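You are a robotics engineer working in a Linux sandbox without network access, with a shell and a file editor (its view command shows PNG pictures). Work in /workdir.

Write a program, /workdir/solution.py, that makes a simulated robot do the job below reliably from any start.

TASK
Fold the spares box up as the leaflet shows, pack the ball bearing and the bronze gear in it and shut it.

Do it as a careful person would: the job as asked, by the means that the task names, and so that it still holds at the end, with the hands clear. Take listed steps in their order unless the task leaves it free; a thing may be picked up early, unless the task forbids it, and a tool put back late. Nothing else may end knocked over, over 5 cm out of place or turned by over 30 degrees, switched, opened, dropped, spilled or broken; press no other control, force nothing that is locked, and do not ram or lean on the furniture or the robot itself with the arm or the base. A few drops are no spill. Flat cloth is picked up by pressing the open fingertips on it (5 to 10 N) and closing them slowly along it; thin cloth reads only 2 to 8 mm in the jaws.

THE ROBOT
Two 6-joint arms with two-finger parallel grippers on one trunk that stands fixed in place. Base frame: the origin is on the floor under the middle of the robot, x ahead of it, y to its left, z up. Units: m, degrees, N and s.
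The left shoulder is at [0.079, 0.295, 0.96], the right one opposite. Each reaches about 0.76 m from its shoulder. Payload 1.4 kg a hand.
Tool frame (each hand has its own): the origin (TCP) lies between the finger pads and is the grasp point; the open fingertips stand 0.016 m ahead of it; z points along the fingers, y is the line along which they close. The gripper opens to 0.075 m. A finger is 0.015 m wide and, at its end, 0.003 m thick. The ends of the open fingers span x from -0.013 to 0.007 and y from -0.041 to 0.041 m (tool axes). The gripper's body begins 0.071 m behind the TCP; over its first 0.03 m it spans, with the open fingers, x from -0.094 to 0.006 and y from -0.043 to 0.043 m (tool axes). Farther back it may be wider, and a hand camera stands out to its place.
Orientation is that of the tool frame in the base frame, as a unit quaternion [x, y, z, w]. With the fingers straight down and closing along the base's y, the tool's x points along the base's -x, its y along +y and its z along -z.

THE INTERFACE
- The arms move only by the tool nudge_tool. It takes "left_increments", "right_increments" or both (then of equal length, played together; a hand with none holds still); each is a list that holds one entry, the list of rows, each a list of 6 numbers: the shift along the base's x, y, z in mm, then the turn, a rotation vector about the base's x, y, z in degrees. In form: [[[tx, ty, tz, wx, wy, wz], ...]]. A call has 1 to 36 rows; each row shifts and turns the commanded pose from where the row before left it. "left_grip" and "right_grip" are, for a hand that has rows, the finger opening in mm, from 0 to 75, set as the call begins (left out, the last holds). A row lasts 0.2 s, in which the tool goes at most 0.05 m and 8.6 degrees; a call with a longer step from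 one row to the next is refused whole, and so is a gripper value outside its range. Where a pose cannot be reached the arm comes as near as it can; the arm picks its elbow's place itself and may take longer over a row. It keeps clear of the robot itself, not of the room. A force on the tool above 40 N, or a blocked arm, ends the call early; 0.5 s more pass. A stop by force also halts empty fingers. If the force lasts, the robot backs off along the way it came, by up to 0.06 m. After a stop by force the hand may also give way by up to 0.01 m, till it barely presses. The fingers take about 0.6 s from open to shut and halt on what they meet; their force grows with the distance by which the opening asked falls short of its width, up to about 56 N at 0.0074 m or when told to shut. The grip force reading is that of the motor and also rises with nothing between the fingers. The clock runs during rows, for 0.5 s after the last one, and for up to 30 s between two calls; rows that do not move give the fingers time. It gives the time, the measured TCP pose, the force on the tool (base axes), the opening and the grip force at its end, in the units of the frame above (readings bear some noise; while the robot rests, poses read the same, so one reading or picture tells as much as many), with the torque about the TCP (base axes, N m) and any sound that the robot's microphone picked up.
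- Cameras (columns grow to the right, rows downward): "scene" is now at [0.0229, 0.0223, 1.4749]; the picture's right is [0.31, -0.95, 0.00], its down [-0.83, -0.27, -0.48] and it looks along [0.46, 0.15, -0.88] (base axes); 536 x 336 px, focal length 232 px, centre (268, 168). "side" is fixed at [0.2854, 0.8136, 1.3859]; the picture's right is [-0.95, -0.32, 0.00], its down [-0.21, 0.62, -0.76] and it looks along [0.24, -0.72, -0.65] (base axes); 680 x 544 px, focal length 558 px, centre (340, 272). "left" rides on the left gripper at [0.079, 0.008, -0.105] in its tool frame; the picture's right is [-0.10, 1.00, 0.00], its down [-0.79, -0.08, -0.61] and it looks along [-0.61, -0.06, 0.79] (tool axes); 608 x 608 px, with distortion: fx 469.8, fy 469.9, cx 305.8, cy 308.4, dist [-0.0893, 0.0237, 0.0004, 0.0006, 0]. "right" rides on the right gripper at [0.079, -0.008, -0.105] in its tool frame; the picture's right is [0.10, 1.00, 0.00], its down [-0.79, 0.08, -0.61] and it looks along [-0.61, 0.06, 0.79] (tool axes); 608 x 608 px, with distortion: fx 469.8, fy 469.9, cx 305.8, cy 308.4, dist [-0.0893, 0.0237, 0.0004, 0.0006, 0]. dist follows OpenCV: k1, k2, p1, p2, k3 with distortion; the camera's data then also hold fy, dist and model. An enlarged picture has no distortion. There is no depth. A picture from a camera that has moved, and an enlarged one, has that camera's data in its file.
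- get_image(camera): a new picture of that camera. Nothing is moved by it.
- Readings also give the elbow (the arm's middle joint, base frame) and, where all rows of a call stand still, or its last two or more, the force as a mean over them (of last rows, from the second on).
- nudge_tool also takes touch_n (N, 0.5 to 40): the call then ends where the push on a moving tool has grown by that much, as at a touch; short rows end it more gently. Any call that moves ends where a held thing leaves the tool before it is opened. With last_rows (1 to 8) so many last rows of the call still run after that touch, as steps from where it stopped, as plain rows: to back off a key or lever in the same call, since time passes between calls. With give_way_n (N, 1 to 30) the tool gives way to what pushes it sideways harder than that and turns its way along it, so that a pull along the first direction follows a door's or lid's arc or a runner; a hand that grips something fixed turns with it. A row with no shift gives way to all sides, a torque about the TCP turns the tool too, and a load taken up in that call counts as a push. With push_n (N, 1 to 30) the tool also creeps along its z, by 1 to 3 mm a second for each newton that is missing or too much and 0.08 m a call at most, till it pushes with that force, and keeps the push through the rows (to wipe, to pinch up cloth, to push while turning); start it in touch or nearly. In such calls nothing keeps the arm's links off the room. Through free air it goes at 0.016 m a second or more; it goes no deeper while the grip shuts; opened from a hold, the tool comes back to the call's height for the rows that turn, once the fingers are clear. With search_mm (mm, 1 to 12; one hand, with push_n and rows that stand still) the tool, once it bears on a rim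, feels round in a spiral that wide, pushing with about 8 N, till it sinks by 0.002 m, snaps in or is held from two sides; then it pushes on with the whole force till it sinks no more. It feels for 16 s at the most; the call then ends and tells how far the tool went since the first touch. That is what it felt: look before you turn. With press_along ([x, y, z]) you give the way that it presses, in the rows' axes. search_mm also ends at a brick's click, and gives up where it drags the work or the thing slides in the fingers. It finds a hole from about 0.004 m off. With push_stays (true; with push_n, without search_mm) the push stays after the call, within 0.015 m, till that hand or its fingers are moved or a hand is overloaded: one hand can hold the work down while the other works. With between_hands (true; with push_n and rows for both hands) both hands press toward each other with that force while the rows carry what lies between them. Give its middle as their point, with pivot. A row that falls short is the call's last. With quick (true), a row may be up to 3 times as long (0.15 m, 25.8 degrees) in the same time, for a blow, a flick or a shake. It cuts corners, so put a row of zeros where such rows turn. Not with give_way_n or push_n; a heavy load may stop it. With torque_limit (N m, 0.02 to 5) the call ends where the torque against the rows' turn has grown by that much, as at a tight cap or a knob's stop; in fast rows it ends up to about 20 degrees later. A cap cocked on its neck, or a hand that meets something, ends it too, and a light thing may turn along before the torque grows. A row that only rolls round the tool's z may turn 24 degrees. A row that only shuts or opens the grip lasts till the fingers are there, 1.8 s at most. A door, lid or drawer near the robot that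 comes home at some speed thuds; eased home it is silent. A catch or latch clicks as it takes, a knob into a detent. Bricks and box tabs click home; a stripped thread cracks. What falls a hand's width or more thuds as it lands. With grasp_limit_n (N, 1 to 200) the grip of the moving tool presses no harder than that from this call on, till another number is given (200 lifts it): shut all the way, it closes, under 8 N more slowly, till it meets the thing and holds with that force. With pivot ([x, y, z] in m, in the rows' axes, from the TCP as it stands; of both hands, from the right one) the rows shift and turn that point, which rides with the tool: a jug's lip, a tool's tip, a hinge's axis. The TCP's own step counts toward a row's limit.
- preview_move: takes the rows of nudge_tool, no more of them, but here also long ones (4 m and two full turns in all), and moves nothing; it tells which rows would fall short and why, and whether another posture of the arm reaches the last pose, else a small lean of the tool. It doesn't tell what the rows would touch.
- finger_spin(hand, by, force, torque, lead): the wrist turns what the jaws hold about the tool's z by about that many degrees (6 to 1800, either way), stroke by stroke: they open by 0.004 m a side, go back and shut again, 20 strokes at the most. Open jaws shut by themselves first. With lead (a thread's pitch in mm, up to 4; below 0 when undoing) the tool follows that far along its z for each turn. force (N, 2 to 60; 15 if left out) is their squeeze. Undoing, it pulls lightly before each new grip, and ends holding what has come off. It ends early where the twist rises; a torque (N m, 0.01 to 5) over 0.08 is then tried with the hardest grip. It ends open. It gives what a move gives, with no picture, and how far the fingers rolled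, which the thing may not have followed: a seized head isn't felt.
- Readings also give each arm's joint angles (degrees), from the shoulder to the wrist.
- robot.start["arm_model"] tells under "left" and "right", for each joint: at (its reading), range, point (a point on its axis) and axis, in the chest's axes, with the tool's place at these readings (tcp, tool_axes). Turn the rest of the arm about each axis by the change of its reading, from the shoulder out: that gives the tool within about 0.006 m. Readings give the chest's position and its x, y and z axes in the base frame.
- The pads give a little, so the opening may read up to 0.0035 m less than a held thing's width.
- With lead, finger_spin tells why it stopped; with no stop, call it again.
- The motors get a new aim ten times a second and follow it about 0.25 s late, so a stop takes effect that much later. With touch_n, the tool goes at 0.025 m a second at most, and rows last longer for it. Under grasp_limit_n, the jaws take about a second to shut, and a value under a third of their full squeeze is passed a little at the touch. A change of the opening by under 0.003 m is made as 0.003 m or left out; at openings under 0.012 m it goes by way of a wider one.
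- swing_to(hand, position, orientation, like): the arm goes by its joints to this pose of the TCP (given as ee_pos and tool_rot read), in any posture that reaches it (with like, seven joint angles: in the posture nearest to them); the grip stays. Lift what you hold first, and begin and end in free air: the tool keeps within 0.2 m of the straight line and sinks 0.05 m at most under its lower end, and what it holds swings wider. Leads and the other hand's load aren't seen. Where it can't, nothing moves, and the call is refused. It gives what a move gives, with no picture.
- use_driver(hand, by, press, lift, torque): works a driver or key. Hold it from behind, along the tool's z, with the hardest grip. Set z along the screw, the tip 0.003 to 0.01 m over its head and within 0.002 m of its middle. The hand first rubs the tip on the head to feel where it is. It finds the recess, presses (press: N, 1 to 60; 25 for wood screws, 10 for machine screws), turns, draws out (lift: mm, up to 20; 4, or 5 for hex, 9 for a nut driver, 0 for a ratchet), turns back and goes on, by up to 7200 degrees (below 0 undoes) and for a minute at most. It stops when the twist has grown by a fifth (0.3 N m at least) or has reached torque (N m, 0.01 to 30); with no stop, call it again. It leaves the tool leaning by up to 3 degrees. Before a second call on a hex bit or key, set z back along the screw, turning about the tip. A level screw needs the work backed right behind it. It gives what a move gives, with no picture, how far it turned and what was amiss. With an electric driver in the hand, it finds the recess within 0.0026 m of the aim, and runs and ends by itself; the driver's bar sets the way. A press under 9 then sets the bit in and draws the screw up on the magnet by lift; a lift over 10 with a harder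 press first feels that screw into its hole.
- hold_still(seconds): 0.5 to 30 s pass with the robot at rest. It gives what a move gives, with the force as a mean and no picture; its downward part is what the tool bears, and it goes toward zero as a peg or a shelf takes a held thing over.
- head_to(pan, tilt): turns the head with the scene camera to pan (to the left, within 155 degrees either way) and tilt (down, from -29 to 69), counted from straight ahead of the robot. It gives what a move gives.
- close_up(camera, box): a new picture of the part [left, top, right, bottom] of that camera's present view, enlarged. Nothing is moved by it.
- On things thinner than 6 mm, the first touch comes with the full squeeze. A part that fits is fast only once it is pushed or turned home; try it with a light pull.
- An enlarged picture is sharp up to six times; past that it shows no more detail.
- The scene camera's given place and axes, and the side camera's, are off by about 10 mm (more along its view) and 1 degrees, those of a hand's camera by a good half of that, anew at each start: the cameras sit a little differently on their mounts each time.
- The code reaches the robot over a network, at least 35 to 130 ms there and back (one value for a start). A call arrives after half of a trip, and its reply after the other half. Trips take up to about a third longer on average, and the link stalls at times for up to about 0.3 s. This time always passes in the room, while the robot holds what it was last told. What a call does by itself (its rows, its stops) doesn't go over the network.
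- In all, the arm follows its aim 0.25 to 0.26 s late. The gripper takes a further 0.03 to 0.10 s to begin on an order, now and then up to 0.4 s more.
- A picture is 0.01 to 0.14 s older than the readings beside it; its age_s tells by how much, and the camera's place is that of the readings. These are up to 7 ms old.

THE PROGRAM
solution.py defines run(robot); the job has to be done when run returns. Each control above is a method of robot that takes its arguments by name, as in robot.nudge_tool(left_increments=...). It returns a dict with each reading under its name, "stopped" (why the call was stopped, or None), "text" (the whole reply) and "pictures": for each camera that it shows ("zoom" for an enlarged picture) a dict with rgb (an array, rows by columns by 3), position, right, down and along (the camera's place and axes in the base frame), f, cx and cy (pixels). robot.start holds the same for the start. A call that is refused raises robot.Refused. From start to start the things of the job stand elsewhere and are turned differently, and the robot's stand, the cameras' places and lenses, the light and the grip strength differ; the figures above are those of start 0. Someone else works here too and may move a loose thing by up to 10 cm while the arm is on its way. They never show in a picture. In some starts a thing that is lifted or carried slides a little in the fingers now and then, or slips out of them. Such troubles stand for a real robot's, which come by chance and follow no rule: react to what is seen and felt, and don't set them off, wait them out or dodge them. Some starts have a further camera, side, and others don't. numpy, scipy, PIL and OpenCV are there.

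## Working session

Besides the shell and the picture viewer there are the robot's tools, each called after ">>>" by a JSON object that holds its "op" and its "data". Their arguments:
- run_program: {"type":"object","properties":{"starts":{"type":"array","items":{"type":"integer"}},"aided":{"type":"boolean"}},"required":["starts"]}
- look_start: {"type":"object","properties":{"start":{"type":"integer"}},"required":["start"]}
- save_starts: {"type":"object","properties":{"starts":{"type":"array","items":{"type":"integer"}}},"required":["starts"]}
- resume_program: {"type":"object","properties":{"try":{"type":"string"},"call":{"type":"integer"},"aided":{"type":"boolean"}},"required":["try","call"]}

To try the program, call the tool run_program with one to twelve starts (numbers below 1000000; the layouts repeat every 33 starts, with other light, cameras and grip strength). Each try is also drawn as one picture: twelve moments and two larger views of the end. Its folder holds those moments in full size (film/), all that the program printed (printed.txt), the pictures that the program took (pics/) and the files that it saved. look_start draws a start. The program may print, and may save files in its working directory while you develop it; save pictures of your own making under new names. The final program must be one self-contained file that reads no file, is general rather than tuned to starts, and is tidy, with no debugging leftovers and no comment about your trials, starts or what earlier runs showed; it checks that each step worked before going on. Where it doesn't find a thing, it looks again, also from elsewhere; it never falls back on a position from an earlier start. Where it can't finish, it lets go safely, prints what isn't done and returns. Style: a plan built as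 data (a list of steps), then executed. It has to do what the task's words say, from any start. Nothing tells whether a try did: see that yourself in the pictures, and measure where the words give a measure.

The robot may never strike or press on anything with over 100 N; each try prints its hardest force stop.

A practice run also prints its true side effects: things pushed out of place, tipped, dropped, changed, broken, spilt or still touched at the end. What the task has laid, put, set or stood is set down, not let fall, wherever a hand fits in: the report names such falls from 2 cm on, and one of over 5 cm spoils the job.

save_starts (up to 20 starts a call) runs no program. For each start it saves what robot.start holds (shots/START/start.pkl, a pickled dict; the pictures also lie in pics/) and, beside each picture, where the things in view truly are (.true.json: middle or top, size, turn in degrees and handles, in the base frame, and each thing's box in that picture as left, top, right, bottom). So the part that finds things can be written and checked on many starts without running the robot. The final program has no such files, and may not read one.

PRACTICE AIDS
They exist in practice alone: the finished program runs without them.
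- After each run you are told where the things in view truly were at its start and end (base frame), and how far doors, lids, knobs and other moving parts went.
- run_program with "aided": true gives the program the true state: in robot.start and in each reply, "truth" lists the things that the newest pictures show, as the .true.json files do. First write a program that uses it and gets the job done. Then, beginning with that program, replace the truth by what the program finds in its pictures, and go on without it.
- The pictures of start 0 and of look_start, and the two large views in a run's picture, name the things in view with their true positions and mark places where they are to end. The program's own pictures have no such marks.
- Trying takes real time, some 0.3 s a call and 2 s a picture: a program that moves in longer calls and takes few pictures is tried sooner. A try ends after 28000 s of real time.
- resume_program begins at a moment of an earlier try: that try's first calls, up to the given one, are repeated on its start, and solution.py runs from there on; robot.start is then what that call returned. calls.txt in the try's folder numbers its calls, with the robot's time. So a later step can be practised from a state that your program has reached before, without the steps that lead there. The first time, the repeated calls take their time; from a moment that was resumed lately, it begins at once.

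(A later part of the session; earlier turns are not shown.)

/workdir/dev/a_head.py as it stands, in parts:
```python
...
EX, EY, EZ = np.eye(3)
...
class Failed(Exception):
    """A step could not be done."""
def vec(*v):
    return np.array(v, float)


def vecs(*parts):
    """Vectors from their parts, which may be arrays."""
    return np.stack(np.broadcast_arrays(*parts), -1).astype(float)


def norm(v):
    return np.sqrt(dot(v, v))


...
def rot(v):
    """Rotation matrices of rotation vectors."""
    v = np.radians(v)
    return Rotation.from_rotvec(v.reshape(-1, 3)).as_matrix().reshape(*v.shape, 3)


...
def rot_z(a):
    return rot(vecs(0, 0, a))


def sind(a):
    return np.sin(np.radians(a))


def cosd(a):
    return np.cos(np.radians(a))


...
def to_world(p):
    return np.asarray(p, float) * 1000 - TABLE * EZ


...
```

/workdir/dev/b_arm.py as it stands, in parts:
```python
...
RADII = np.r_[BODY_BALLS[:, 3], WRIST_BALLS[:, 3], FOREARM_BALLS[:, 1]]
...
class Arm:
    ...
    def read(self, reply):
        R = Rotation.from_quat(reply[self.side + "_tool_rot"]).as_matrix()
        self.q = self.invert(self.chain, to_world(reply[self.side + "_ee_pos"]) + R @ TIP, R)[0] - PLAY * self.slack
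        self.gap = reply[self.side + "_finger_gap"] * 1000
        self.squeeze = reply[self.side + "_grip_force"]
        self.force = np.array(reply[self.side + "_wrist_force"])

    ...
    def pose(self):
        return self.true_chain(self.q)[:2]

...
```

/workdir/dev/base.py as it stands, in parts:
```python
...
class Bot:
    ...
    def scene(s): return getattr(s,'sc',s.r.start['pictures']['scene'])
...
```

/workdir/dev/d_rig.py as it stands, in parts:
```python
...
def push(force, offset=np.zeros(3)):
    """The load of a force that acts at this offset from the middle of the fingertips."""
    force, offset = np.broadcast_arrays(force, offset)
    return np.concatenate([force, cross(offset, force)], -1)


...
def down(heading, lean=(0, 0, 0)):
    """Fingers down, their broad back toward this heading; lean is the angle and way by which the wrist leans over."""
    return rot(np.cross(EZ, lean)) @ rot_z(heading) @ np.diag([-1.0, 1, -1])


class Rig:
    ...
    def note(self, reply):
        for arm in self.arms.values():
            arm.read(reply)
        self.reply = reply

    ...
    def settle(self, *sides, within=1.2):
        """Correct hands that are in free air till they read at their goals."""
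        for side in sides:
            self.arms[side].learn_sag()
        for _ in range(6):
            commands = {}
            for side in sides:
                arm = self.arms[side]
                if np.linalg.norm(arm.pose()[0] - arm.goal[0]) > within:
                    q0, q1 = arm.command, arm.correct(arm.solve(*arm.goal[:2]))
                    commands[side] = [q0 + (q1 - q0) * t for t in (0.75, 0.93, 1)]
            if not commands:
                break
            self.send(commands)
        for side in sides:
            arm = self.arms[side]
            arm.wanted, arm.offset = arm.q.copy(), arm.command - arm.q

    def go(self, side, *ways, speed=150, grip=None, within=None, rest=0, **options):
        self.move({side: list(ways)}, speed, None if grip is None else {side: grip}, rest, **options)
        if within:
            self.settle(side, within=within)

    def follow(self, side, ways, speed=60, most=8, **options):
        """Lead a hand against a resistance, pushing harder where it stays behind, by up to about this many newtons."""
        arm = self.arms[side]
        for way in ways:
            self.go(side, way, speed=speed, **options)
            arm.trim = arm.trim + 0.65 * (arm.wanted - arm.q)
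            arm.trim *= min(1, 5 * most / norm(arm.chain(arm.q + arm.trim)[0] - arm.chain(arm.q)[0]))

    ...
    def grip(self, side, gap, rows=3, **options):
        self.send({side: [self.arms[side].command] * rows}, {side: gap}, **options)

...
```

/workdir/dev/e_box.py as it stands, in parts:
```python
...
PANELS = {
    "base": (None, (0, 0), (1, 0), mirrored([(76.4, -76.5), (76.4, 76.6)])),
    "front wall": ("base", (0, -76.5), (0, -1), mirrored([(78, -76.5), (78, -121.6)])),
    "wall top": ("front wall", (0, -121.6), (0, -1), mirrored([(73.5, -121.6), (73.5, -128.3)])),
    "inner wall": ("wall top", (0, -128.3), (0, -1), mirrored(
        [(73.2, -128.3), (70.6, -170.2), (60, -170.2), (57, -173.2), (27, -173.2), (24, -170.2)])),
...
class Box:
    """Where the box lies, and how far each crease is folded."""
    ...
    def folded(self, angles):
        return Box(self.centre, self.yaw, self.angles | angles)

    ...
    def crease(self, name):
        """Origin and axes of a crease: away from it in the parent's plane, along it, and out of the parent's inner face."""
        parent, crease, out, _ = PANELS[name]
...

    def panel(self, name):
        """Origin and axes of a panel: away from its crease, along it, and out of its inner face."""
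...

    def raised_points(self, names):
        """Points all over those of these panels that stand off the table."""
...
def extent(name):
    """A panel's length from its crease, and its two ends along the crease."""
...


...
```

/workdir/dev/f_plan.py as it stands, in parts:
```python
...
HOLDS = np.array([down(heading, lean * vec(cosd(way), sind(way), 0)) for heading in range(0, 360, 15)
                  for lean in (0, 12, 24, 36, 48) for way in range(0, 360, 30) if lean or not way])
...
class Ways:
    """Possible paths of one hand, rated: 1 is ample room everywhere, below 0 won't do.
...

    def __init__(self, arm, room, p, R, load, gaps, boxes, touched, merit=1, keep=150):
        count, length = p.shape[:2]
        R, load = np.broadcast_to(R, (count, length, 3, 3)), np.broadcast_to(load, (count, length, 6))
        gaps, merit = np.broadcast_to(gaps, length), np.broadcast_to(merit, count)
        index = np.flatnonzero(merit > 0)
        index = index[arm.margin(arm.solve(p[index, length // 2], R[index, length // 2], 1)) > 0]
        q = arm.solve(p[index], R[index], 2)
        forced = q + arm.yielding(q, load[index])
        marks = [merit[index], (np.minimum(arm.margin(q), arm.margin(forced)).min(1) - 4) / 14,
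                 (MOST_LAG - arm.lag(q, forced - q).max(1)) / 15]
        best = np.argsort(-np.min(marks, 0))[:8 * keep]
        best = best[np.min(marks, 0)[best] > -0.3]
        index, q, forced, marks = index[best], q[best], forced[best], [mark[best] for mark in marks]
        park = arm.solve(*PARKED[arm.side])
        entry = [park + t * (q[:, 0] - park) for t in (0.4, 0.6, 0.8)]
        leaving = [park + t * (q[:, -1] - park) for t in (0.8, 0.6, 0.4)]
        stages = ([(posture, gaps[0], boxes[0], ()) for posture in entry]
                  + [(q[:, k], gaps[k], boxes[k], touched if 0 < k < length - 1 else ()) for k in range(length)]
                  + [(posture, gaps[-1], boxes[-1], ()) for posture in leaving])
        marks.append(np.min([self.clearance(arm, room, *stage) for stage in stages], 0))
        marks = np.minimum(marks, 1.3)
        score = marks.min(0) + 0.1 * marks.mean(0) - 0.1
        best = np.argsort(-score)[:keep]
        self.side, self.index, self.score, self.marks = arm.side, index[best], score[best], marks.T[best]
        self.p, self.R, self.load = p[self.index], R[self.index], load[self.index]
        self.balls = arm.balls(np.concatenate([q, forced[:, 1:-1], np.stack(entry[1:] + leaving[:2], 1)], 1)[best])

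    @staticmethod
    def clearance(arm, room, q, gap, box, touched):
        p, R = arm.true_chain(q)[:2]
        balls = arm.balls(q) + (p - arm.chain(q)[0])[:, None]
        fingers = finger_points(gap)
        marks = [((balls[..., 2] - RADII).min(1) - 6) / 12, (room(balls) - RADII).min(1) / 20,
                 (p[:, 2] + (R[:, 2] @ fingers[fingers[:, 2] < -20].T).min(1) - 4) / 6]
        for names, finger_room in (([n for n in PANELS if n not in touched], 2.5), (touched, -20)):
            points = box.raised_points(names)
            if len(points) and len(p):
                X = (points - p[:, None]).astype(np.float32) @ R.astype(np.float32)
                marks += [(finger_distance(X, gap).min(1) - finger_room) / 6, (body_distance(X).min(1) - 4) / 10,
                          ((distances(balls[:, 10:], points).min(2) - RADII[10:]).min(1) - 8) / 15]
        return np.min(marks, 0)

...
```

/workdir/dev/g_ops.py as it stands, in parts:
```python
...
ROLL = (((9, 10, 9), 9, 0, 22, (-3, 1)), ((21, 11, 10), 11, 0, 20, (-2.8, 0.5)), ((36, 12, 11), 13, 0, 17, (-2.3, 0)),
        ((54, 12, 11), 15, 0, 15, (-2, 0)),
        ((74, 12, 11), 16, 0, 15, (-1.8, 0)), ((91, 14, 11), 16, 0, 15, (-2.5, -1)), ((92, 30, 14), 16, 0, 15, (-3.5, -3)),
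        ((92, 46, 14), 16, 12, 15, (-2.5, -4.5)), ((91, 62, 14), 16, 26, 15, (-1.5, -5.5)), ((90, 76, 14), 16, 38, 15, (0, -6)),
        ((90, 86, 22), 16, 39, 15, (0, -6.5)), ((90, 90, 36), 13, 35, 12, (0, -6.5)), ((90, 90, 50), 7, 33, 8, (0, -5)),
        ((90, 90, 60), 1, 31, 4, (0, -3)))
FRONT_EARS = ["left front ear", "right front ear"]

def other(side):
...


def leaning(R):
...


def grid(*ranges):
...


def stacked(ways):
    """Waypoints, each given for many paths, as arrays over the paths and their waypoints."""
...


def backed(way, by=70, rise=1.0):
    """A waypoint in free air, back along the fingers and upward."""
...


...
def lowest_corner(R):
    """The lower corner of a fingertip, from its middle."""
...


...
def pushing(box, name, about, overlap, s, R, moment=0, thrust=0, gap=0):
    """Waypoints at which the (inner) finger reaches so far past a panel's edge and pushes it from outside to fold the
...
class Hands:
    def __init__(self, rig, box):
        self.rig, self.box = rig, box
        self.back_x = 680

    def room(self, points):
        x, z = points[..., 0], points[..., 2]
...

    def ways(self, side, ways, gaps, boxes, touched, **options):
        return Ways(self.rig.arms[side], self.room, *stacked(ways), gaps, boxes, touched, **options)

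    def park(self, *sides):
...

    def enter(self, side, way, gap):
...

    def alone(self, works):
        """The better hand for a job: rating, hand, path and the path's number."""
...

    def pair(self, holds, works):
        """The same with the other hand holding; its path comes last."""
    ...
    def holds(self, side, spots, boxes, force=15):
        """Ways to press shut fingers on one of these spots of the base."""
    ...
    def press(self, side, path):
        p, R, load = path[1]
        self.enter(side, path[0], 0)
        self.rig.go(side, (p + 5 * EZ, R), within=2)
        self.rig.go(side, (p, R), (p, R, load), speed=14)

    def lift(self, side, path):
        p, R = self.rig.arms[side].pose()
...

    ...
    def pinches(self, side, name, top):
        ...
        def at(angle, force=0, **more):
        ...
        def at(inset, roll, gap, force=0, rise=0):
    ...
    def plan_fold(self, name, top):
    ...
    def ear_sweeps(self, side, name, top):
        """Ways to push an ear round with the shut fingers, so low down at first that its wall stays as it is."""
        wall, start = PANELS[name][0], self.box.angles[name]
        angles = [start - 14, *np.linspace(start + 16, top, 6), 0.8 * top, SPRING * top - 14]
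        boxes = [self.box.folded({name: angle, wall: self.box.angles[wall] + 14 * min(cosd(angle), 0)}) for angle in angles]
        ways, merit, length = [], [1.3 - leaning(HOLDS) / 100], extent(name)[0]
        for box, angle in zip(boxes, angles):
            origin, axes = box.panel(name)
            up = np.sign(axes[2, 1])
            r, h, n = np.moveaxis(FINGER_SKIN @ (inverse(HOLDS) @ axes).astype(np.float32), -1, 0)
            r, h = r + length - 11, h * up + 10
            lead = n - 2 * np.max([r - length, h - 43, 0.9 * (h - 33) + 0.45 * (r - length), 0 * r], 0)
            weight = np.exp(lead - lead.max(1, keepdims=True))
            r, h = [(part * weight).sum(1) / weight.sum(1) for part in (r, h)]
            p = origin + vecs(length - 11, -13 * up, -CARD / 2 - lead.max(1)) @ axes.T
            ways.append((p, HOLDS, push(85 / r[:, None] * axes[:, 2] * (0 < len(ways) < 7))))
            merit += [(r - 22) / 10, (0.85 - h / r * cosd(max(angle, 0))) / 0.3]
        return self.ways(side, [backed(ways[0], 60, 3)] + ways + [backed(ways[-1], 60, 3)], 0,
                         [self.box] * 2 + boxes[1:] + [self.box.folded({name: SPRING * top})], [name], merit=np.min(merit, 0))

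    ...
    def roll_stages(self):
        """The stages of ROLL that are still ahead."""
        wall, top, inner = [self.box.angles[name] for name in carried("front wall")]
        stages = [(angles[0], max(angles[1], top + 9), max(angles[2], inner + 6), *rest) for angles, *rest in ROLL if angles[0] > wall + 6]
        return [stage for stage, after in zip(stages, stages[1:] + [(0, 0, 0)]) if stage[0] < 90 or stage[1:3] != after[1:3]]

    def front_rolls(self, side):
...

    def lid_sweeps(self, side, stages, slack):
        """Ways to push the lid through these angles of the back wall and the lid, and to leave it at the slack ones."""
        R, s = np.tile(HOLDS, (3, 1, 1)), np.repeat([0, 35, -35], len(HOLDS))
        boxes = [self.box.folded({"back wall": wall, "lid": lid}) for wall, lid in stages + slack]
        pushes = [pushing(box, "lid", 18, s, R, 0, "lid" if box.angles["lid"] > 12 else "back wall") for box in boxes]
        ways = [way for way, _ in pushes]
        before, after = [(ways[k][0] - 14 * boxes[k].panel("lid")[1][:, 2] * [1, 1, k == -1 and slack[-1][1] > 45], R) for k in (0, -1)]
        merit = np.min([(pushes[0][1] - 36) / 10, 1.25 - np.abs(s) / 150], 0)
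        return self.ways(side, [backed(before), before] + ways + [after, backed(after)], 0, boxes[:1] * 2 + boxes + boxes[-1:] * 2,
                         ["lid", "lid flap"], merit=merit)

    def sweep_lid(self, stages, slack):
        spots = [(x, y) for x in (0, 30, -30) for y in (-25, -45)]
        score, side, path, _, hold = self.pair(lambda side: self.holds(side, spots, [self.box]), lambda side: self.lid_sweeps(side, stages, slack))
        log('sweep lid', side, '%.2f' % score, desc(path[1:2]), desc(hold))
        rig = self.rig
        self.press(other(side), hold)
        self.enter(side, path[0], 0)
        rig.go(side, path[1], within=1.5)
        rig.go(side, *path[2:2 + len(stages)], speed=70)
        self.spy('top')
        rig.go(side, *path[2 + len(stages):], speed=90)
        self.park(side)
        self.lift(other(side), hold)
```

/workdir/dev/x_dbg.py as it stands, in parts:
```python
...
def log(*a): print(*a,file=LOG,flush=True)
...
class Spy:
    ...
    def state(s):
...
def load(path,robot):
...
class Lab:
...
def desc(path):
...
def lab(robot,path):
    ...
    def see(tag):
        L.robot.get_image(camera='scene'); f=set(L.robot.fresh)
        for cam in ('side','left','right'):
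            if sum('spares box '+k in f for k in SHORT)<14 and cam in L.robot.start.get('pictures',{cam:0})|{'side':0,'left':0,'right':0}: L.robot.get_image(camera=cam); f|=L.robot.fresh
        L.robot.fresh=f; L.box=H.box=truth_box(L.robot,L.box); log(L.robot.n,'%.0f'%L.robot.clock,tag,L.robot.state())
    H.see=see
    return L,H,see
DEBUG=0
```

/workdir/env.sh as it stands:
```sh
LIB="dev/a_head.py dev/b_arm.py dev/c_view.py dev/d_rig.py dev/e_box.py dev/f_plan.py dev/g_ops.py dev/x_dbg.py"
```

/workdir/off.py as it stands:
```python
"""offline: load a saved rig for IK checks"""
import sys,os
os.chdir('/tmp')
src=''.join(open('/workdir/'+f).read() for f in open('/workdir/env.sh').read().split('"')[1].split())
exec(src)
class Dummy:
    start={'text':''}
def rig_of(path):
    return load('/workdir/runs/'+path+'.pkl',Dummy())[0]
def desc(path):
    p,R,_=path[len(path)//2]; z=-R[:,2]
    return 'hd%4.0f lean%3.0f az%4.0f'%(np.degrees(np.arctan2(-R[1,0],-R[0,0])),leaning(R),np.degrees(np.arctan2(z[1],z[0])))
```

>>> {"op": "resume_program", "data": {"try": "067_start6", "call": 532, "aided": true}}

```text
start 6: the program ran to its end; ended at 1701 s after 146 calls; force stops 1, the hardest at 45 N; side effects: spares box front is still touched; picture: runs/070_start6/film.png
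truly, at the start (base frame, m): spares box middle [0.448, 0.044, 0.741], turned -16.0 degrees; ball bearing middle [0.58, -0.178, 0.749], turned -97.0 degrees; spares box inside top [0.449, 0.046, 0.743], turned -16.0 degrees; bronze gear middle [0.361, -0.182, 0.748], turned 30.0 degrees; spares box left side middle [0.353, 0.072, 0.741], turned to 0.0 degrees (shut 90.0, open 0.0); spares box left back ear middle [0.382, 0.167, 0.741], turned to 0.0 degrees (shut 90.0, open 0.0); spares box inner wall middle [0.406, -0.101, 0.741], turned to 0.0 degrees (shut 90.0, open 0.0); spares box left front ear middle [0.325, -0.026, 0.741], turned to -0.0 degrees (shut 90.0, open 0.0); spares box wall top middle [0.413, -0.076, 0.741], turned to -0.0 degrees (shut 90.0, open 0.0); spares box front wall middle [0.42, -0.051, 0.741], turned to -0.0 degrees (shut 90.0, open 0.0); spares box back wall middle [0.477, 0.139, 0.741], turned to -0.0 degrees (shut 90.0, open 0.0); spares box left lid wing middle [0.419, 0.257, 0.741], turned to 0.0 degrees (shut 90.0, open 0.0); spares box right front ear middle [0.515, -0.082, 0.741], turned to -0.0 degrees (shut 90.0, open 0.0); spares box lid middle [0.503, 0.229, 0.741], turned to 0.0 degrees (shut 90.0, open 0.0); spares box right side middle [0.544, 0.016, 0.741], turned to 0.0 degrees (shut 90.0, open 0.0); spares box right back ear middle [0.571, 0.111, 0.741], turned to 0.0 degrees (shut 90.0, open 0.0)
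truly, at the end (base frame, m): spares box middle [0.42, 0.06, 0.742], turned 16.0 degrees; ball bearing middle [0.58, -0.178, 0.749], turned -97.0 degrees; spares box inside top [0.42, 0.061, 0.743], turned 16.0 degrees; bronze gear middle [0.361, -0.182, 0.748], turned 30.0 degrees; spares box left front ear middle [0.388, -0.023, 0.769], turned to 94.8 degrees (shut 90.0, open 0.0); spares box left back ear middle [0.312, 0.131, 0.763], turned to -9.9 degrees (shut 90.0, open 0.0); spares box front wall middle [0.447, -0.036, 0.741], turned to -0.0 degrees (shut 90.0, open 0.0); spares box wall top middle [0.454, -0.061, 0.742], turned to 0.8 degrees (shut 90.0, open 0.0); spares box inner wall middle [0.461, -0.085, 0.748], turned to 14.7 degrees (shut 90.0, open 0.0); spares box left lid wing middle [0.281, 0.224, 0.742], turned to 0.0 degrees (shut 90.0, open 0.0); spares box right front ear middle [0.492, 0.005, 0.77], turned to 91.8 degrees (shut 90.0, open 0.0); spares box left side middle [0.342, 0.038, 0.764], turned to 78.6 degrees (shut 90.0, open 0.0); spares box back wall middle [0.393, 0.155, 0.742], turned to -0.0 degrees (shut 90.0, open 0.0); spares box lid middle [0.368, 0.246, 0.742], turned to -0.0 degrees (shut 90.0, open 0.0); spares box right side middle [0.499, 0.082, 0.764], turned to 77.0 degrees (shut 90.0, open 0.0); spares box right back ear middle [0.475, 0.177, 0.763], turned to -5.8 degrees (shut 90.0, open 0.0)
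truly, parts that move: spares box left side turns from 90 (shut) to 0 (open) degrees: 0 at the start, 0 to 88.3 on the way, 78.6 at the end; spares box left back ear turns from 90 (shut) to 0 (open) degrees: 0 at the start, -9.9 to 0 on the way, -9.9 at the end; spares box inner wall turns from 90 (shut) to 0 (open) degrees: 0 at the start, -0.3 to 38.4 on the way, 14.7 at the end; spares box left front ear turns from 90 (shut) to 0 (open) degrees: -0 at the start, -9.9 to 158.3 on the way, 94.8 at the end; spares box wall top turns from 90 (shut) to 0 (open) degrees: -0 at the start, -0.1 to 14 on the way, 0.8 at the end; spares box front wall turns from 90 (shut) to 0 (open) degrees: -0 at the start, -0.3 to 0.1 on the way, -0 at the end; spares box back wall turns from 90 (shut) to 0 (open) degrees: -0 at the start, -0 to 0.1 on the way, -0 at the end; spares box left lid wing turns from 90 (shut) to 0 (open) degrees: 0 at the start, 0 to 0 on the way, 0 at the end
```

```bash
cd /workdir; ./L 60 | sed 's/box \[420, 59, .\] 15.0//'
```

```text
/workdir/runs/070_start6
536 1446 start  RS 84? LS 86 RBE -6 LBE -10 RFE -6? LFE -10
pinch wall top right 33 0.65 hd  14 lean  9 az-144
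   edge 0.1 g50.5 S2 | g49.4 S10 | 2: g49.4 S10>10 | 13: g46.0 S9>9 | 28: g45.2 S6>6 | 33: g45.2 S4>4
556 1474 stroke box [419, 60, 2] 15.0 RS 84 LS 86 RBE -6? LBE -10 RFE -6 LFE -10 TOP 1 IW 6
   edge 0.6 g50.9 S2 | g49.0 S6 | 2: g49.0 S6>15 | 13: g47.1 S12>12 | 28: g46.0 S6>6 | 33: g45.6 S5>5
577 1501 stroke  RS 84 LS 86 RBE -6? LBE -10 RFE -6 LFE -10 TOP 1 IW 8
   edge -0.6 g51.3 S4 | g51.3 S4 | 2: g51.3 S4>12 | 13: g48.6 S8>8 | 28: g47.9 S3>5 | 33: g45.2 S4>4
601 1531 stroke box [420, 60, 2] 16.0 RS 84 LS 86 RBE -6? LBE -10 RFE -6 LFE -10 TOP 1 IW 12
   edge -0.6 g51.7 S5 | g51.7 S5 | 2: g51.7 S5>12 | 13: g48.6 S8>8 | 28: g47.9 S1>5 | 33: g45.2 S3>3
625 1561 stroke box [420, 60, 2] 16.0 RS 84 LS 86 RBE -6? LBE -10 RFE -6 LFE -10 TOP 1 IW 15
== saved top at call 627
ear left front ear right 1.09 hd -45 lean 12 az-120 hd -15 lean  0 az-180
648 1623 ear box [420, 60, 2] 16.0 RS 84? LS 79 RBE -6 LBE -10 RFE -6? LFE 95 TOP 1? IW 15
ear right front ear right 0.84 hd -18 lean 36 az-120 hd  30 lean  0 az-180
668 1678 ear box [420, 60, 1] 16.0 RS 77? LS 79 RBE -6 LBE -10 RFE 92? LFE 95 TOP 1? IW 15
ear left back ear left 0.81 hd  72 lean 24 az 120 hd -45 lean  0 az-180
   ## STOPPED stopped in row 3 (left hand): the force on the tool passed its limit at 45 N (the readings are from after the stop); the commanded pose is now the measured one
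FAILED  "solution.py", line 529, in settle
    self.send(commands)
    ~~~~~~~~~^^^^^^^^^^
  File "solution.py", line 481, in send
    raise Failed("a move was stopped: " + str(reply["stopped"] or short[0]))
<run_path>.Failed: a move was stopped: stopped in row 3 (left hand): the force on the tool passed its limit at 45 N (the readings are from after the stop); the commanded pose is now the measured one

678 1700.5 h00 f box [420, 60, 2] 16.0 RS 77 LS 79 RBE -6 LBE -10 RFE 92 LFE 95 TOP 1 IW 15
```

```bash
cd /workdir; tail -12 runs/070_start6/calls.txt | cut -c1-330; ls runs/070_start6 runs/070_start6/film
```

```text
667 1678.0 s get_image
668 1678.0 s get_image
669 1685.0 s nudge_tool
670 1686.7 s nudge_tool
671 1687.9 s nudge_tool
672 1689.0 s nudge_tool
673 1691.4 s nudge_tool
674 1696.6 s nudge_tool
675 1698.3 s nudge_tool
676 1699.5 s nudge_tool
677 1700.5 s nudge_tool
678 1700.6 s close_up
runs/070_start6:
calls.txt
film
film.png
h00.png
log.txt
pics
printed.txt
solution.py
top.pkl

runs/070_start6/film:
00_1446s.png
01_1446s.png
02_1446s.png
03_1474s.png
04_1501s.png
05_1531s.png
06_1531s.png
07_1561s.png
08_1623s.png
09_1678s.png
10_1678s.png
11_1701s.png
```

View /workdir/runs/070_start6/h00.png

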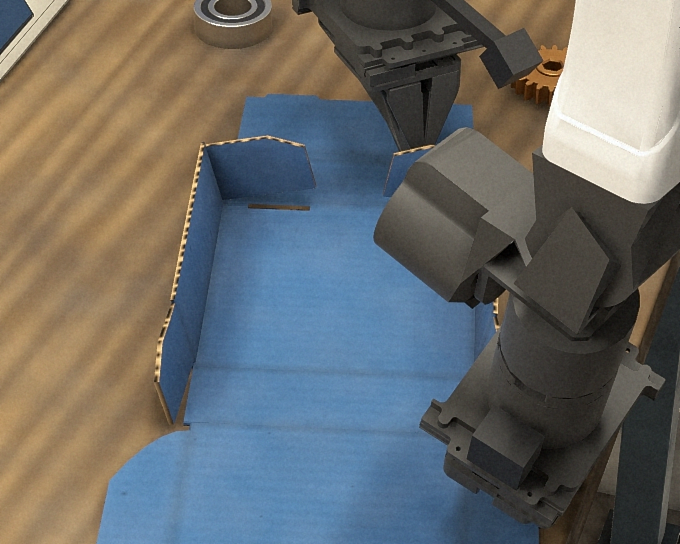

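```bash
cd /workdir
python3 - <<'E'
s=open('dev/g_ops.py').read()
s=s.replace('''        stages = [(angles[0], max(angles[1], top + 9), max(angles[2], inner + 6), *rest) for angles, *rest in ROLL if angles[0] > wall + 6]
        return [stage for stage, after in zip(stages, stages[1:] + [(0, 0, 0)]) if stage[0] < 90 or stage[1:3] != after[1:3]]
''','''        return [(angles[0], max(angles[1], top + min(angles[1], 14)), max(angles[2], inner + min(angles[2], 14)), *rest)
                for angles, *rest in ROLL if angles[0] > wall + 6]
''')
s=s.replace('''        ways, merit, length = [], [1.3 - leaning(HOLDS) / 100], extent(name)[0]
''','''        ways, merit, length = [], [1.3 - leaning(HOLDS) / 100], extent(name)[0]
        above = [(55 * box.panel(wall)[1][:, 0]) for box in (boxes[0], boxes[-1])]
''')
s=s.replace('''[backed(ways[0], 60, 3)] + ways + [backed(ways[-1], 60, 3)], 0,
                         [self.box] * 2''','''[(ways[0][0] + above[0], HOLDS)] + ways + [(ways[-1][0] + above[1], HOLDS)], 0,
                         [self.box] * 2''')
s=s.replace('''        self.enter(side, path[0], 0)
        rig.go(side, path[1], within=2)
        for way in path[2:-3]:
            rig.follow(side, [way], most=3)''','''        self.enter(side, path[0], 0)
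        rig.settle(side, within=2.5)
        rig.go(side, path[1], within=2)
        for way in path[2:-3]:
            rig.follow(side, [way], most=3)''')
s=s.replace('''        self.rig, self.box = rig, box
        self.back_x = 680
''','''        self.rig, self.box = rig, box
        self.back_x = 680
        self.things = {}
''')
s=s.replace('''    def ways(self, side, ways, gaps, boxes, touched, **options):
        return Ways(self.rig.arms[side], self.room, *stacked(ways), gaps, boxes, touched, **options)
''','''    def obstacles(self, box, touched):
        """Points of the raised panels and the loose things: those to keep clear of, and those that may be touched."""
        return [np.concatenate([box.raised_points([name for name in PANELS if (name in touched) == which])]
                               + [place + thing_points(name) for name, place in self.things.items() if (name in touched) == which])
                for which in (False, True)]

    def ways(self, side, ways, gaps, boxes, touched, **options):
        return Ways(self.rig.arms[side], self, *stacked(ways), gaps, boxes, touched, **options)

    def withdraw(self):
        """Let go and take both hands up and away, wherever they are."""
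        for side, arm in sorted(self.rig.arms.items(), key=lambda item: -item[1].pose()[0][2]):
            p, R = arm.pose()
            arm.trim = np.zeros(6)
            for ways in ([(p, R)], [(p + max(75 - p[2], 15) * EZ, R)]):
                try:
                    self.rig.go(side, *ways, speed=80, grip=min(arm.gap + 14, 75) if arm.gap > 1 else None)
                except Failed:
                    pass
            self.park(side)
''')
a=s.index('    def lid_sweeps')
s=s[:a]+'''    def lid_sweeps(self, side, stages, slack):
        """Ways to push the lid through these angles of the back wall and the lid, and to leave it at the slack ones."""
        R, s = np.tile(HOLDS, (3, 1, 1)), np.repeat([0, 30, -30], len(HOLDS))
        start = self.box.angles["back wall"], self.box.angles["lid"]
        boxes = [self.box.folded({"back wall": wall, "lid": lid}) for wall, lid in [start] + stages + slack]
        first, overhang = pushing(boxes[0], "lid", "back wall", 20, s, R)
        ways = [(first[0] + 12 * self.box.crease("back wall")[1][:, 0], R)]
        for k, box in enumerate(boxes[1:]):
            firm = (k < len(stages)) * 150
            ways.append(pushing(box, "lid", "back wall", 20, s, R, firm, firm / 150)[0])
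        merit = np.min([(sum(start) + 12 - overhang) / 12, 1.3 - np.abs(s) / 150 - leaning(R) / 100], 0)
        return self.ways(side, [backed(ways[0])] + ways + [backed(ways[-1], 50)], 0, boxes[:1] + boxes + boxes[-1:],
                         ["lid", "lid flap"], merit=merit)

    def sweep_lid(self, stages, slack, spots, dwell):
        score, side, path, _, hold = self.pair(lambda side: self.holds(side, spots, [self.box.folded({"back wall": stages[-1][0], "lid": stages[-1][1]})], 10), lambda side: self.lid_sweeps(side, stages, slack))
        log('sweep lid', side, '%.2f' % score, desc(path[1:2]), desc(hold))
        rig = self.rig
        self.press(other(side), hold)
        self.enter(side, path[0], 0)
        rig.go(side, path[1], within=2)
        for way in path[2:2 + len(stages)]:
            rig.follow(side, [way], most=1.5, speed=70)
            self.spy('push', side)
        rig.note(rig.robot.hold_still(seconds=dwell))
        rig.arms[side].trim = np.zeros(6)
        rig.go(side, *path[2 + len(stages):], speed=90)
        self.park(side)
        self.lift(other(side), hold)

    # ---- moving the loose things

    def takes(self, side, name, places):
        """Ways to grip a thing from above and to set it down, level as it was, on one of these places."""
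        width, height = THINGS[name]
        heading, lean, place, turn = grid(np.arange(-180, 180, 15), np.arange(-40, 41, 10), range(len(places)), np.arange(-60, 61, 20))
        R0 = rot_z(heading) @ rot(vecs(0, lean, 0)) @ down(0)
        R1 = rot_z(turn) @ R0
        ends = []
        for R, centre in ((R0, self.things[name]), (R1, np.array(places)[place.astype(int)])):
            low = (lowest_corner(R)[:, 2] + 0) - 3
            ends.append((centre + (-low - 0)[:, None] * EZ + (height / 2 + low)[:, None] / R[:, 2, 2:] * (R[..., 2] * [1, 1, 0]) * -1, R))
        high = [(p + (62 - p[:, 2:] + 3) * EZ, R) for p, R in ends]
        ways = [high[0], ends[0], high[0], high[1], ends[1], high[1]]
        return self.ways(side, ways, [75, 75, width, width, width + 9, width + 9], [self.box] * 6, [name],
                         merit=1.3 - np.abs(lean) / 70 - np.abs(turn) / 300 - place / 30, keep=20)

    def move_thing(self, name, places):
        score, side, path, _ = self.alone(lambda side: self.takes(side, name, places))
        log('take', name, side, '%.2f' % score, desc(path[1:2]), desc(path[4:5]))
        rig, arm = self.rig, self.rig.arms[side]
        self.enter(side, path[0], 75)
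        rig.go(side, (path[1][0] + 24 * EZ, path[1][1]), within=2)
        rig.go(side, path[1], within=1.5)
        rig.grip(side, 0, rows=6, grasp_limit_n=200)
        self.spy('gripped', side)
        weight = push(3 * EZ)
        rig.go(side, (*path[2][:2], weight), within=3)
        rig.go(side, (*path[3][:2], weight), within=2)
        p, R = path[4][:2]
        rig.go(side, (p + 8 * EZ, R, weight), within=2)
        rig.go(side, (p, R, weight), (p, R, push(-3 * EZ)), speed=20)
        self.spy('set', side)
        rig.grip(side, THINGS[name][0] + 9)
        rig.go(side, (p + 20 * EZ, R), path[5])
        self.park(side)
'''
open('dev/g_ops.py','w').write(s)

s=open('dev/f_plan.py').read()
s=s.replace("def __init__(self, arm, room, p,","def __init__(self, arm, scene, p,")
s=s.replace("self.clearance(arm, room, *stage)","self.clearance(arm, scene, *stage)")
s=s.replace("def clearance(arm, room, q,","def clearance(arm, scene, q,")
s=s.replace("(room(balls) - RADII)","(scene.room(balls) - RADII)")
s=s.replace('''        for names, finger_room in (([n for n in PANELS if n not in touched], 2.5), (touched, -20)):
            points = box.raised_points(names)
''','''        for points, finger_room in zip(scene.obstacles(box, touched), (2.5, -20)):
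''')
open('dev/f_plan.py','w').write(s)

s=open('dev/e_box.py').read()
s=s.rstrip('\n')+'''
THINGS = {"ball bearing": (52, 18), "bronze gear": (54, 16)}       # width and height


def thing_points(name):
    """Points round a thing's upper rim, from the middle of its foot."""
    width, height = THINGS[name]
    turns = np.arange(0, 360, 15)
    return vecs(width / 2 * cosd(turns), width / 2 * sind(turns), height)


'''
open('dev/e_box.py','w').write(s)

s=open('dev/d_rig.py').read()
s=s.replace('''                if np.linalg.norm(arm.pose()[0] - arm.goal[0]) > within:
''','''                miss = arm.pose()[0] - arm.goal[0]
                if miss[2] > 9 and arm.force[2] > 6:
                    raise Failed(f"the {side} hand has landed on something")
                if norm(miss) > within:
''')
open('dev/d_rig.py','w').write(s)

s=open('dev/x_dbg.py').read()
s=s.replace('''L.robot.state())
    H.see=see''','''L.robot.state())
        for n in THINGS:
            t=L.robot.T[n]; H.things[n]=to_world(t['centre'])-THINGS[n][1]/2*EZ
    H.see=see''')
open('dev/x_dbg.py','w').write(s)
E
cat dev/c_view.py; python3 - <<'E'
import json
t=json.load(open('/workdir/shots/6/pics/000_scene.true.json'))
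for x in (t if isinstance(t,list) else t['things']):
    if 'spares box ' not in x['name'] or 'inside' in x['name'] or 'flap' in x['name']: print(x)
E
```

```text
# ---------------------------------------------------------------- pictures

class View:
    """A picture with its camera: place p and axes R (right, down, along) in the world."""

    def __init__(self, picture):
        self.rgb = np.asarray(picture["rgb"])
        self.p = to_world(picture["position"])
        self.R = Rotation.from_matrix(np.c_[picture["right"], picture["down"], picture["along"]]).as_matrix()
        self.f = vec(picture["f"], picture.get("fy") or picture["f"])
        self.centre = vec(picture["cx"], picture["cy"])
        self.dist = np.array(picture["dist"] if picture.get("dist") is not None else [0] * 5, float)
        self.smooth = cv2.GaussianBlur(self.rgb.astype(np.float32), (0, 0), 0.7)

    def pixels(self, X):
        """Pixels of points in the camera's frame."""
        depth = np.maximum(X[..., 2], 1)
        x, y = X[..., 0] / depth, X[..., 1] / depth
        k1, k2, p1, p2, _ = self.dist
        r = np.minimum(x * x + y * y, 1.5)
        g = 1 + k1 * r + k2 * r * r
        x, y = x * g + 2 * p1 * x * y + p2 * (r + 2 * x * x), y * g + p1 * (r + 2 * y * y) + 2 * p2 * x * y
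        return np.stack([x, y], -1) * self.f + self.centre

    def project(self, P):
        return self.pixels((P - self.p) @ self.R)

    def sample(self, uv, image=None):
        """Colours at these pixels; NaN outside the picture."""
        uv = np.clip(uv - 0.5, -50, 5000).astype(np.float32)
        return cv2.remap(self.smooth if image is None else image, uv[..., 0], uv[..., 1], cv2.INTER_LINEAR,
                         borderMode=cv2.BORDER_CONSTANT, borderValue=(np.nan,) * 4)


def blueness(rgb):
    return (rgb[..., 2] - rgb[..., 0]) / (rgb.sum(-1) + 30)


# Outline of the flat blank's right half in the box's frame: x to the right side, y toward the lid.
CARD = 3.0
OUTLINE = [[(0, -170.2), (24, -170.2)], [(27, -173.2), (57, -173.2)], [(61, -170.2), (70.6, -170.2), (73.5, -122.5)],
           [(79.9, -90), (79.9, -130.8), (109.5, -130.8), (119.3, -111), (119.3, -74)], [(121.3, -73), (121.3, 73)],
           [(119.3, 74), (119.3, 104.9), (109.3, 124.9), (79.9, 124.9)],
           [(72, 127.6), (81.1, 130.1), (90.1, 137.8), (99.2, 150.4), (108.4, 168), (108.4, 242.7), (72, 256.2)],
           [(66, 264.5), (55.1, 299), (0, 299)]]


def outline_points(step=3.0):
    """Points on the top face's outline, and the direction of the outline at each."""
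    points, ways = [], []
    for line in OUTLINE:
        for a, b in zip(np.array(line[:-1]), np.array(line[1:])):
            length, way = np.linalg.norm(b - a), unit(b - a)
            for t in np.linspace(2, length - 2, max(2, int(length / step))):
                x, y = a + t * way
                points += [(x, y, CARD), (-x, y, CARD)]
                ways += [(way[0], way[1], 0), (way[0], -way[1], 0)]
    return np.array(points), np.array(ways)


def find_edges(view, X, ways, reach):
    """Card-to-table edges near the outline points X (camera frame): pixels, normals, which were found."""
    uv = view.pixels(X)
    along = view.pixels(X + ways) - uv
    normal = np.c_[-along[:, 1], along[:, 0]] / (np.linalg.norm(along, axis=1)[:, None] + 1e-9)
    steps = np.arange(-reach - 6, reach + 6.1, 0.5)
    rgb = view.sample(uv[:, None] + steps[None, :, None] * normal[:, None])
    blue, tint = rgb[..., 2] - rgb[..., 0], blueness(rgb)
    plausible = (tint[:, 6:-18] > 0.08) & (np.minimum(tint[:, 18:-6], tint[:, 24:]) < -0.04)
    drop = np.where(plausible, np.nan_to_num(blue[:, 10:-14] - blue[:, 14:-10]), 0)
    best = np.argmax(drop * (1 - 0.3 * np.abs(steps[12:-12]) / reach), 1)
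    rows = np.arange(len(best))
    found = (drop[rows, best] > 10) & (X[:, 2] > 30) & (best > 0) & (best < drop.shape[1] - 1)
    shift = steps[12:-12][best]
    if reach <= 4:
        level = np.nan_to_num(blue - 0.5 * blue[rows, best + 5][:, None])
        away = np.where((level[:, :-1] > 0) & (level[:, 1:] <= 0), np.abs(steps[:-1] - shift[:, None]), 99)
        k = away.argmin(1)
        found &= away[rows, k] < 3
        shift = steps[k] + 0.5 * level[rows, k] / (level[rows, k] - level[rows, k + 1] + 1e-9)
    return uv + shift[:, None] * normal, normal, found


def locate_camera(view, points, ways, about, reaches=(40, 30, 20, 12, 8, 4, 3, 3)):
    """Move the view's camera till the outline (world frame) lies on the edges. Gives the fit's covariance or None."""
    for reach in reaches:
        target, normal, found = find_edges(view, (points - view.p) @ view.R, ways @ view.R, reach)
        if found.sum() < 40:
            return None
        target, normal = target[found], normal[found]
        sigma = max(reach / 5, 0.5)
        for _ in range(4):
            X = (points[found] - view.p) @ view.R
            uv = view.pixels(X)
            miss = ((target - uv) * normal).sum(1)
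            slope = np.stack([((view.pixels(X + 0.01 * e) - uv) * normal).sum(1) * 100 for e in np.eye(3)], 1)
            J = -np.c_[slope, np.radians(cross(X - about, slope))]
            weight = 1 / (sigma ** 2 + miss ** 2)
            H = J.T @ (J * weight[:, None]) + np.diag([1 / 10 ** 2] * 3 + [1 / 3 ** 2] * 3) * (10 if reach > 10 else 1)
            step = np.linalg.solve(H, J.T @ (weight * miss))
            pivot = view.p + view.R @ (about + step[:3])
            view.R = view.R @ rot(step[3:])
            view.p = pivot - view.R @ about
    close = np.abs(miss) < 1.2
    return np.linalg.inv(H) if close.sum() >= 60 and close.mean() > 0.7 else None


def find_fingertips(views, expected):
    """The two fingertips' ends in pictures of one hand camera: what stays dark while the background changes."""
    bright = np.max([v.smooth.max(2) for v in views], 0)
    tips = []
    for u, v in expected.astype(int):
        patch = cv2.resize(bright[v - 50:v + 70, u - 55:u + 55], None, fx=4, fy=4, interpolation=cv2.INTER_LINEAR)
        finger, ground = np.percentile(patch[-120:], 12), np.percentile(patch[:80], 30)
        count, labels, stats, _ = cv2.connectedComponentsWithStats((patch < (finger + ground) / 2).astype(np.uint8))
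        if count < 2:
            return None
        blob = labels == 1 + np.argmax(stats[1:, cv2.CC_STAT_AREA])
        top = np.flatnonzero(blob.sum(1) >= 6)[0]
        columns = np.flatnonzero(blob[min(top + 16, len(blob) - 1)])
        if top == 0 or not 25 < len(columns) < 70:
            return None
        tips.append((u - 55 + (columns.mean() + 0.5) / 4, v - 50 + top / 4))
    return np.array(tips)


{'name': 'spares box', 'centre': [0.448, 0.044, 0.741], 'size': [0.153, 0.153, 0.003], 'yaw': -16.0, 'tilt': 0, 'foot_top_z': [0.74, 0.743], 'box': [221, 153, 276, 199]}
{'name': 'ball bearing', 'centre': [0.58, -0.178, 0.749], 'size': [0.052, 0.052, 0.018], 'yaw': -97.0, 'tilt': 0, 'foot_top_z': [0.74, 0.758], 'box': [301, 135, 313, 149]}
{'name': 'spares box inside', 'top': [0.449, 0.046, 0.743], 'size': [0.126, 0.116], 'yaw': -16.0}
{'name': 'bronze gear', 'centre': [0.361, -0.182, 0.748], 'size': [0.054, 0.054, 0.016], 'yaw': 30.0, 'tilt': 0, 'foot_top_z': [0.74, 0.756], 'box': [308, 187, 325, 203]}
```

```bash
cd /workdir; python3 - <<'E'
s=open('dev/g_ops.py').read()
a=s.index("        ends = []\n"); b=s.index("        ways = [high[0], ends[0]")
s=s[:a]+'''        ends = [(foot - (R @ PAD) * [1, 1, 0] + (2.5 - lowest_corner(R)[:, 2:]) * EZ, R)
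                for R, foot in ((R0, self.things[name]), (R1, np.array(places)[place.astype(int)]))]
        high = [(ends[k][0] + (62 - z) * EZ, ends[k][1]) for k, z in enumerate((self.things[name][2], places[0][2]))]
'''+s[b:]
s=s.replace('FRONT_EARS = [','PAD = vec(-3, 0, -9)                   # where the pads hold a thing, from the middle of the fingertips\nFRONT_EARS = [')
open('dev/g_ops.py','w').write(s)
E
cat > /tmp/o1.py <<'E'
exec(open('/workdir/off.py').read())
import time
L=Lab(Dummy(),'070_start6/top'); H=Hands(L.rig,L.box)
def show(tag,r):
    print(tag,'%.2f'%r[0],r[1],desc(r[2][1:2]) if r[2] else '',desc(r[4]) if len(r)>4 and r[4] else '',flush=True)
tray={k:90 for k in PANELS if 'side' in k or 'front' in k or k in('wall top','inner wall')}|{'left back ear':95,'right back ear':95}
H.things={'ball bearing':vec(580,-178,0),'bronze gear':vec(361,-182,0)}
H.box=Box((420,60),15,tray)
for n,pl in(('ball bearing',[vec(430,-400,0)]),('bronze gear',[vec(340,-400,0)])):
    t=time.time(); show('aside '+n,H.alone(lambda s:H.takes(s,n,pl))); print(time.time()-t)
H.things={'ball bearing':vec(430,-400,0),'bronze gear':vec(340,-400,0)}
for n in THINGS:
  for x in (30,-30): show('pack %s %d'%(n,x),H.alone(lambda s:H.takes(s,n,[H.box.at('base',x,2,3)])))
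for c,yaw in(((420,40),15),((420,0),0),((420,40),-15),((400,0),30),((440,0),-30)):
    b=Box((0,0),yaw); H.box=Box(vec(*c)-b.at('base',0,193,0)[:2],yaw,tray); print('--',c,yaw,H.box.centre)
    for n,top,rest in(('lid flap',172,103),('left lid wing',155,93),('right lid wing',155,93)):
        show(' pinch '+n,H.alone(lambda s:H.pinches(s,n,44)))
        H.box.angles[n]=20; show(' fold '+n,H.plan_fold(n,top)); H.box.angles[n]=rest
done=tray|{'lid flap':103,'left lid wing':93,'right lid wing':93}
for c,yaw in(((420,60),15),((420,-20),0),((420,-60),0),((420,-60),-30),((420,0),30)):
    H.box=Box(c,yaw,done); print('--',c,yaw)
    show(' lift',H.pair(lambda s:H.holds(s,[(x, y) for x in (0, 30, -30) for y in (-10, -30)],[H.box]),H.lid_lifts))
    H.box.angles['back wall']=18
    stages=[(35,10),(55,11),(75,11),(90,14),(90,35)]; slack=[(75,15),(50,0)]
    show(' sweep',H.pair(lambda s:H.holds(s,[(x,y) for x in(0,30,-30) for y in(-25,-45)],[H.box.folded({'back wall':90,'lid':35})],10),lambda s:H.lid_sweeps(s,stages,slack)))
    H.box.angles['back wall']=54; H.box.angles['lid']=15
    stages=[(72,25),(90,32),(90,50),(90,65),(90,78),(90,90)]; slack=[(90,80)]
    show(' shut',H.alone(lambda s:H.lid_sweeps(s,stages,slack)))
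E
python3 /tmp/o1.py
```

```text
aside ball bearing 1.04 right hd  30 lean 20 az-150 
0.35929417610168457
aside bronze gear 1.33 right hd -45 lean  0 az-180 
0.34431886672973633
pack ball bearing 30 1.04 right hd  30 lean 20 az-150 
pack ball bearing -30 1.18 right hd  -0 lean 10 az-180 
pack bronze gear 30 1.04 right hd  30 lean 20 az-150 
pack bronze gear -30 1.18 right hd  30 lean 10 az-150 
-- (420, 40) 15 [ 470.  -146.4    0. ]
 pinch lid flap -0.26 left hd  16 lean  9 az 166 
 fold lid flap 1.13 left hd  15 lean 12 az  90 hd -45 lean  0 az-180
 pinch left lid wing 0.57 left hd -76 lean  9 az 133 
 fold left lid wing 0.91 left hd-122 lean 24 az 120 hd  58 lean 24 az -90
 pinch right lid wing 0.70 left hd -74 lean  9 az  77 
 fold right lid wing 1.02 left hd  42 lean 24 az  90 hd -15 lean 12 az -90
-- (420, 0) 0 [ 420. -193.    0.]
 pinch lid flap -0.24 left hd   1 lean  9 az 151 
 fold lid flap 1.13 left hd  15 lean 12 az  90 hd -30 lean  0 az-180
 pinch left lid wing -9.00 None  
 fold left lid wing 1.02 left hd-138 lean 24 az  90 hd  14 lean 12 az-120
 pinch right lid wing -2.01 left hd  91 lean  9 az  62 
 fold right lid wing 0.70 left hd -34 lean 48 az  90 hd -45 lean 12 az-120
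-- (420, 40) -15 [ 370.  -146.4    0. ]
 pinch lid flap 0.95 left hd -15 lean  6 az 117 
 fold lid flap 1.07 left hd  15 lean 12 az  90 hd -15 lean 12 az-120
 pinch left lid wing -9.00 None  
 fold left lid wing 1.02 left hd  60 lean 24 az 150 hd  15 lean 12 az-150
 pinch right lid wing -9.00 None  
 fold right lid wing 0.71 right hd  -9 lean 48 az-120 hd  44 lean 12 az  90
-- (400, 0) 30 [ 496.5 -167.1    0. ]
 pinch lid flap 0.83 right hd  31 lean  9 az-179 
 fold lid flap 1.18 left hd  15 lean 12 az 120 hd -30 lean  0 az-180
 pinch left lid wing 1.06 left hd -60 lean  6 az 167 
 fold left lid wing 1.02 right hd -58 lean 24 az -90 hd  -0 lean  0 az-180
 pinch right lid wing 0.94 left hd -60 lean  6 az  73 
 fold right lid wing 1.07 left hd  29 lean 12 az  90 hd -15 lean 12 az -90
-- (440, 0) -30 [ 343.5 -167.1    0. ]
 pinch lid flap 0.95 left hd -30 lean  6 az 102 
 fold lid flap 1.07 left hd  15 lean 12 az  90 hd -31 lean 12 az 180
 pinch left lid wing -0.27 right hd  61 lean  9 az-148 
 fold left lid wing 1.07 left hd  45 lean 12 az 150 hd -15 lean 12 az-120
 pinch right lid wing -9.00 None  
 fold right lid wing 0.87 right hd  -5 lean 36 az-120 hd  46 lean 12 az 180
-- (420, 60) 15
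 lift 0.35 left hd  11 lean 21 az-127 hd 121 lean 12 az-120
 sweep -0.14 left hd   1 lean 12 az 120 hd  14 lean 24 az -90
 shut 1.21 left hd  15 lean 12 az 180 
-- (420, -20) 0
 lift 0.96 left hd  -8 lean 34 az-160 hd  -0 lean 12 az -90
 sweep -0.03 left hd  59 lean 12 az 120 hd  -0 lean 24 az -90
 shut 1.20 left hd  45 lean 12 az 150 
-- (420, -60) 0
 lift 0.89 left hd  -8 lean 34 az-160 hd -15 lean  0 az-180
 sweep -0.03 left hd  45 lean 12 az 150 hd  -0 lean 24 az -90
 shut 1.17 left hd  45 lean 12 az 150 
-- (420, -60) -30
 lift 1.07 left hd -34 lean 21 az-172 hd -30 lean 12 az-120
 sweep 0.03 left hd  60 lean 12 az 150 hd -30 lean 24 az-120
 shut 1.08 left hd -46 lean 24 az 150 
-- (420, 0) 30
 lift -1.58 left hd-158 lean 34 az-130 hd 120 lean  0 az-180
 sweep -0.05 left hd  45 lean 12 az 120 hd  30 lean 24 az -60
 shut 1.21 left hd  60 lean 12 az 150 
```

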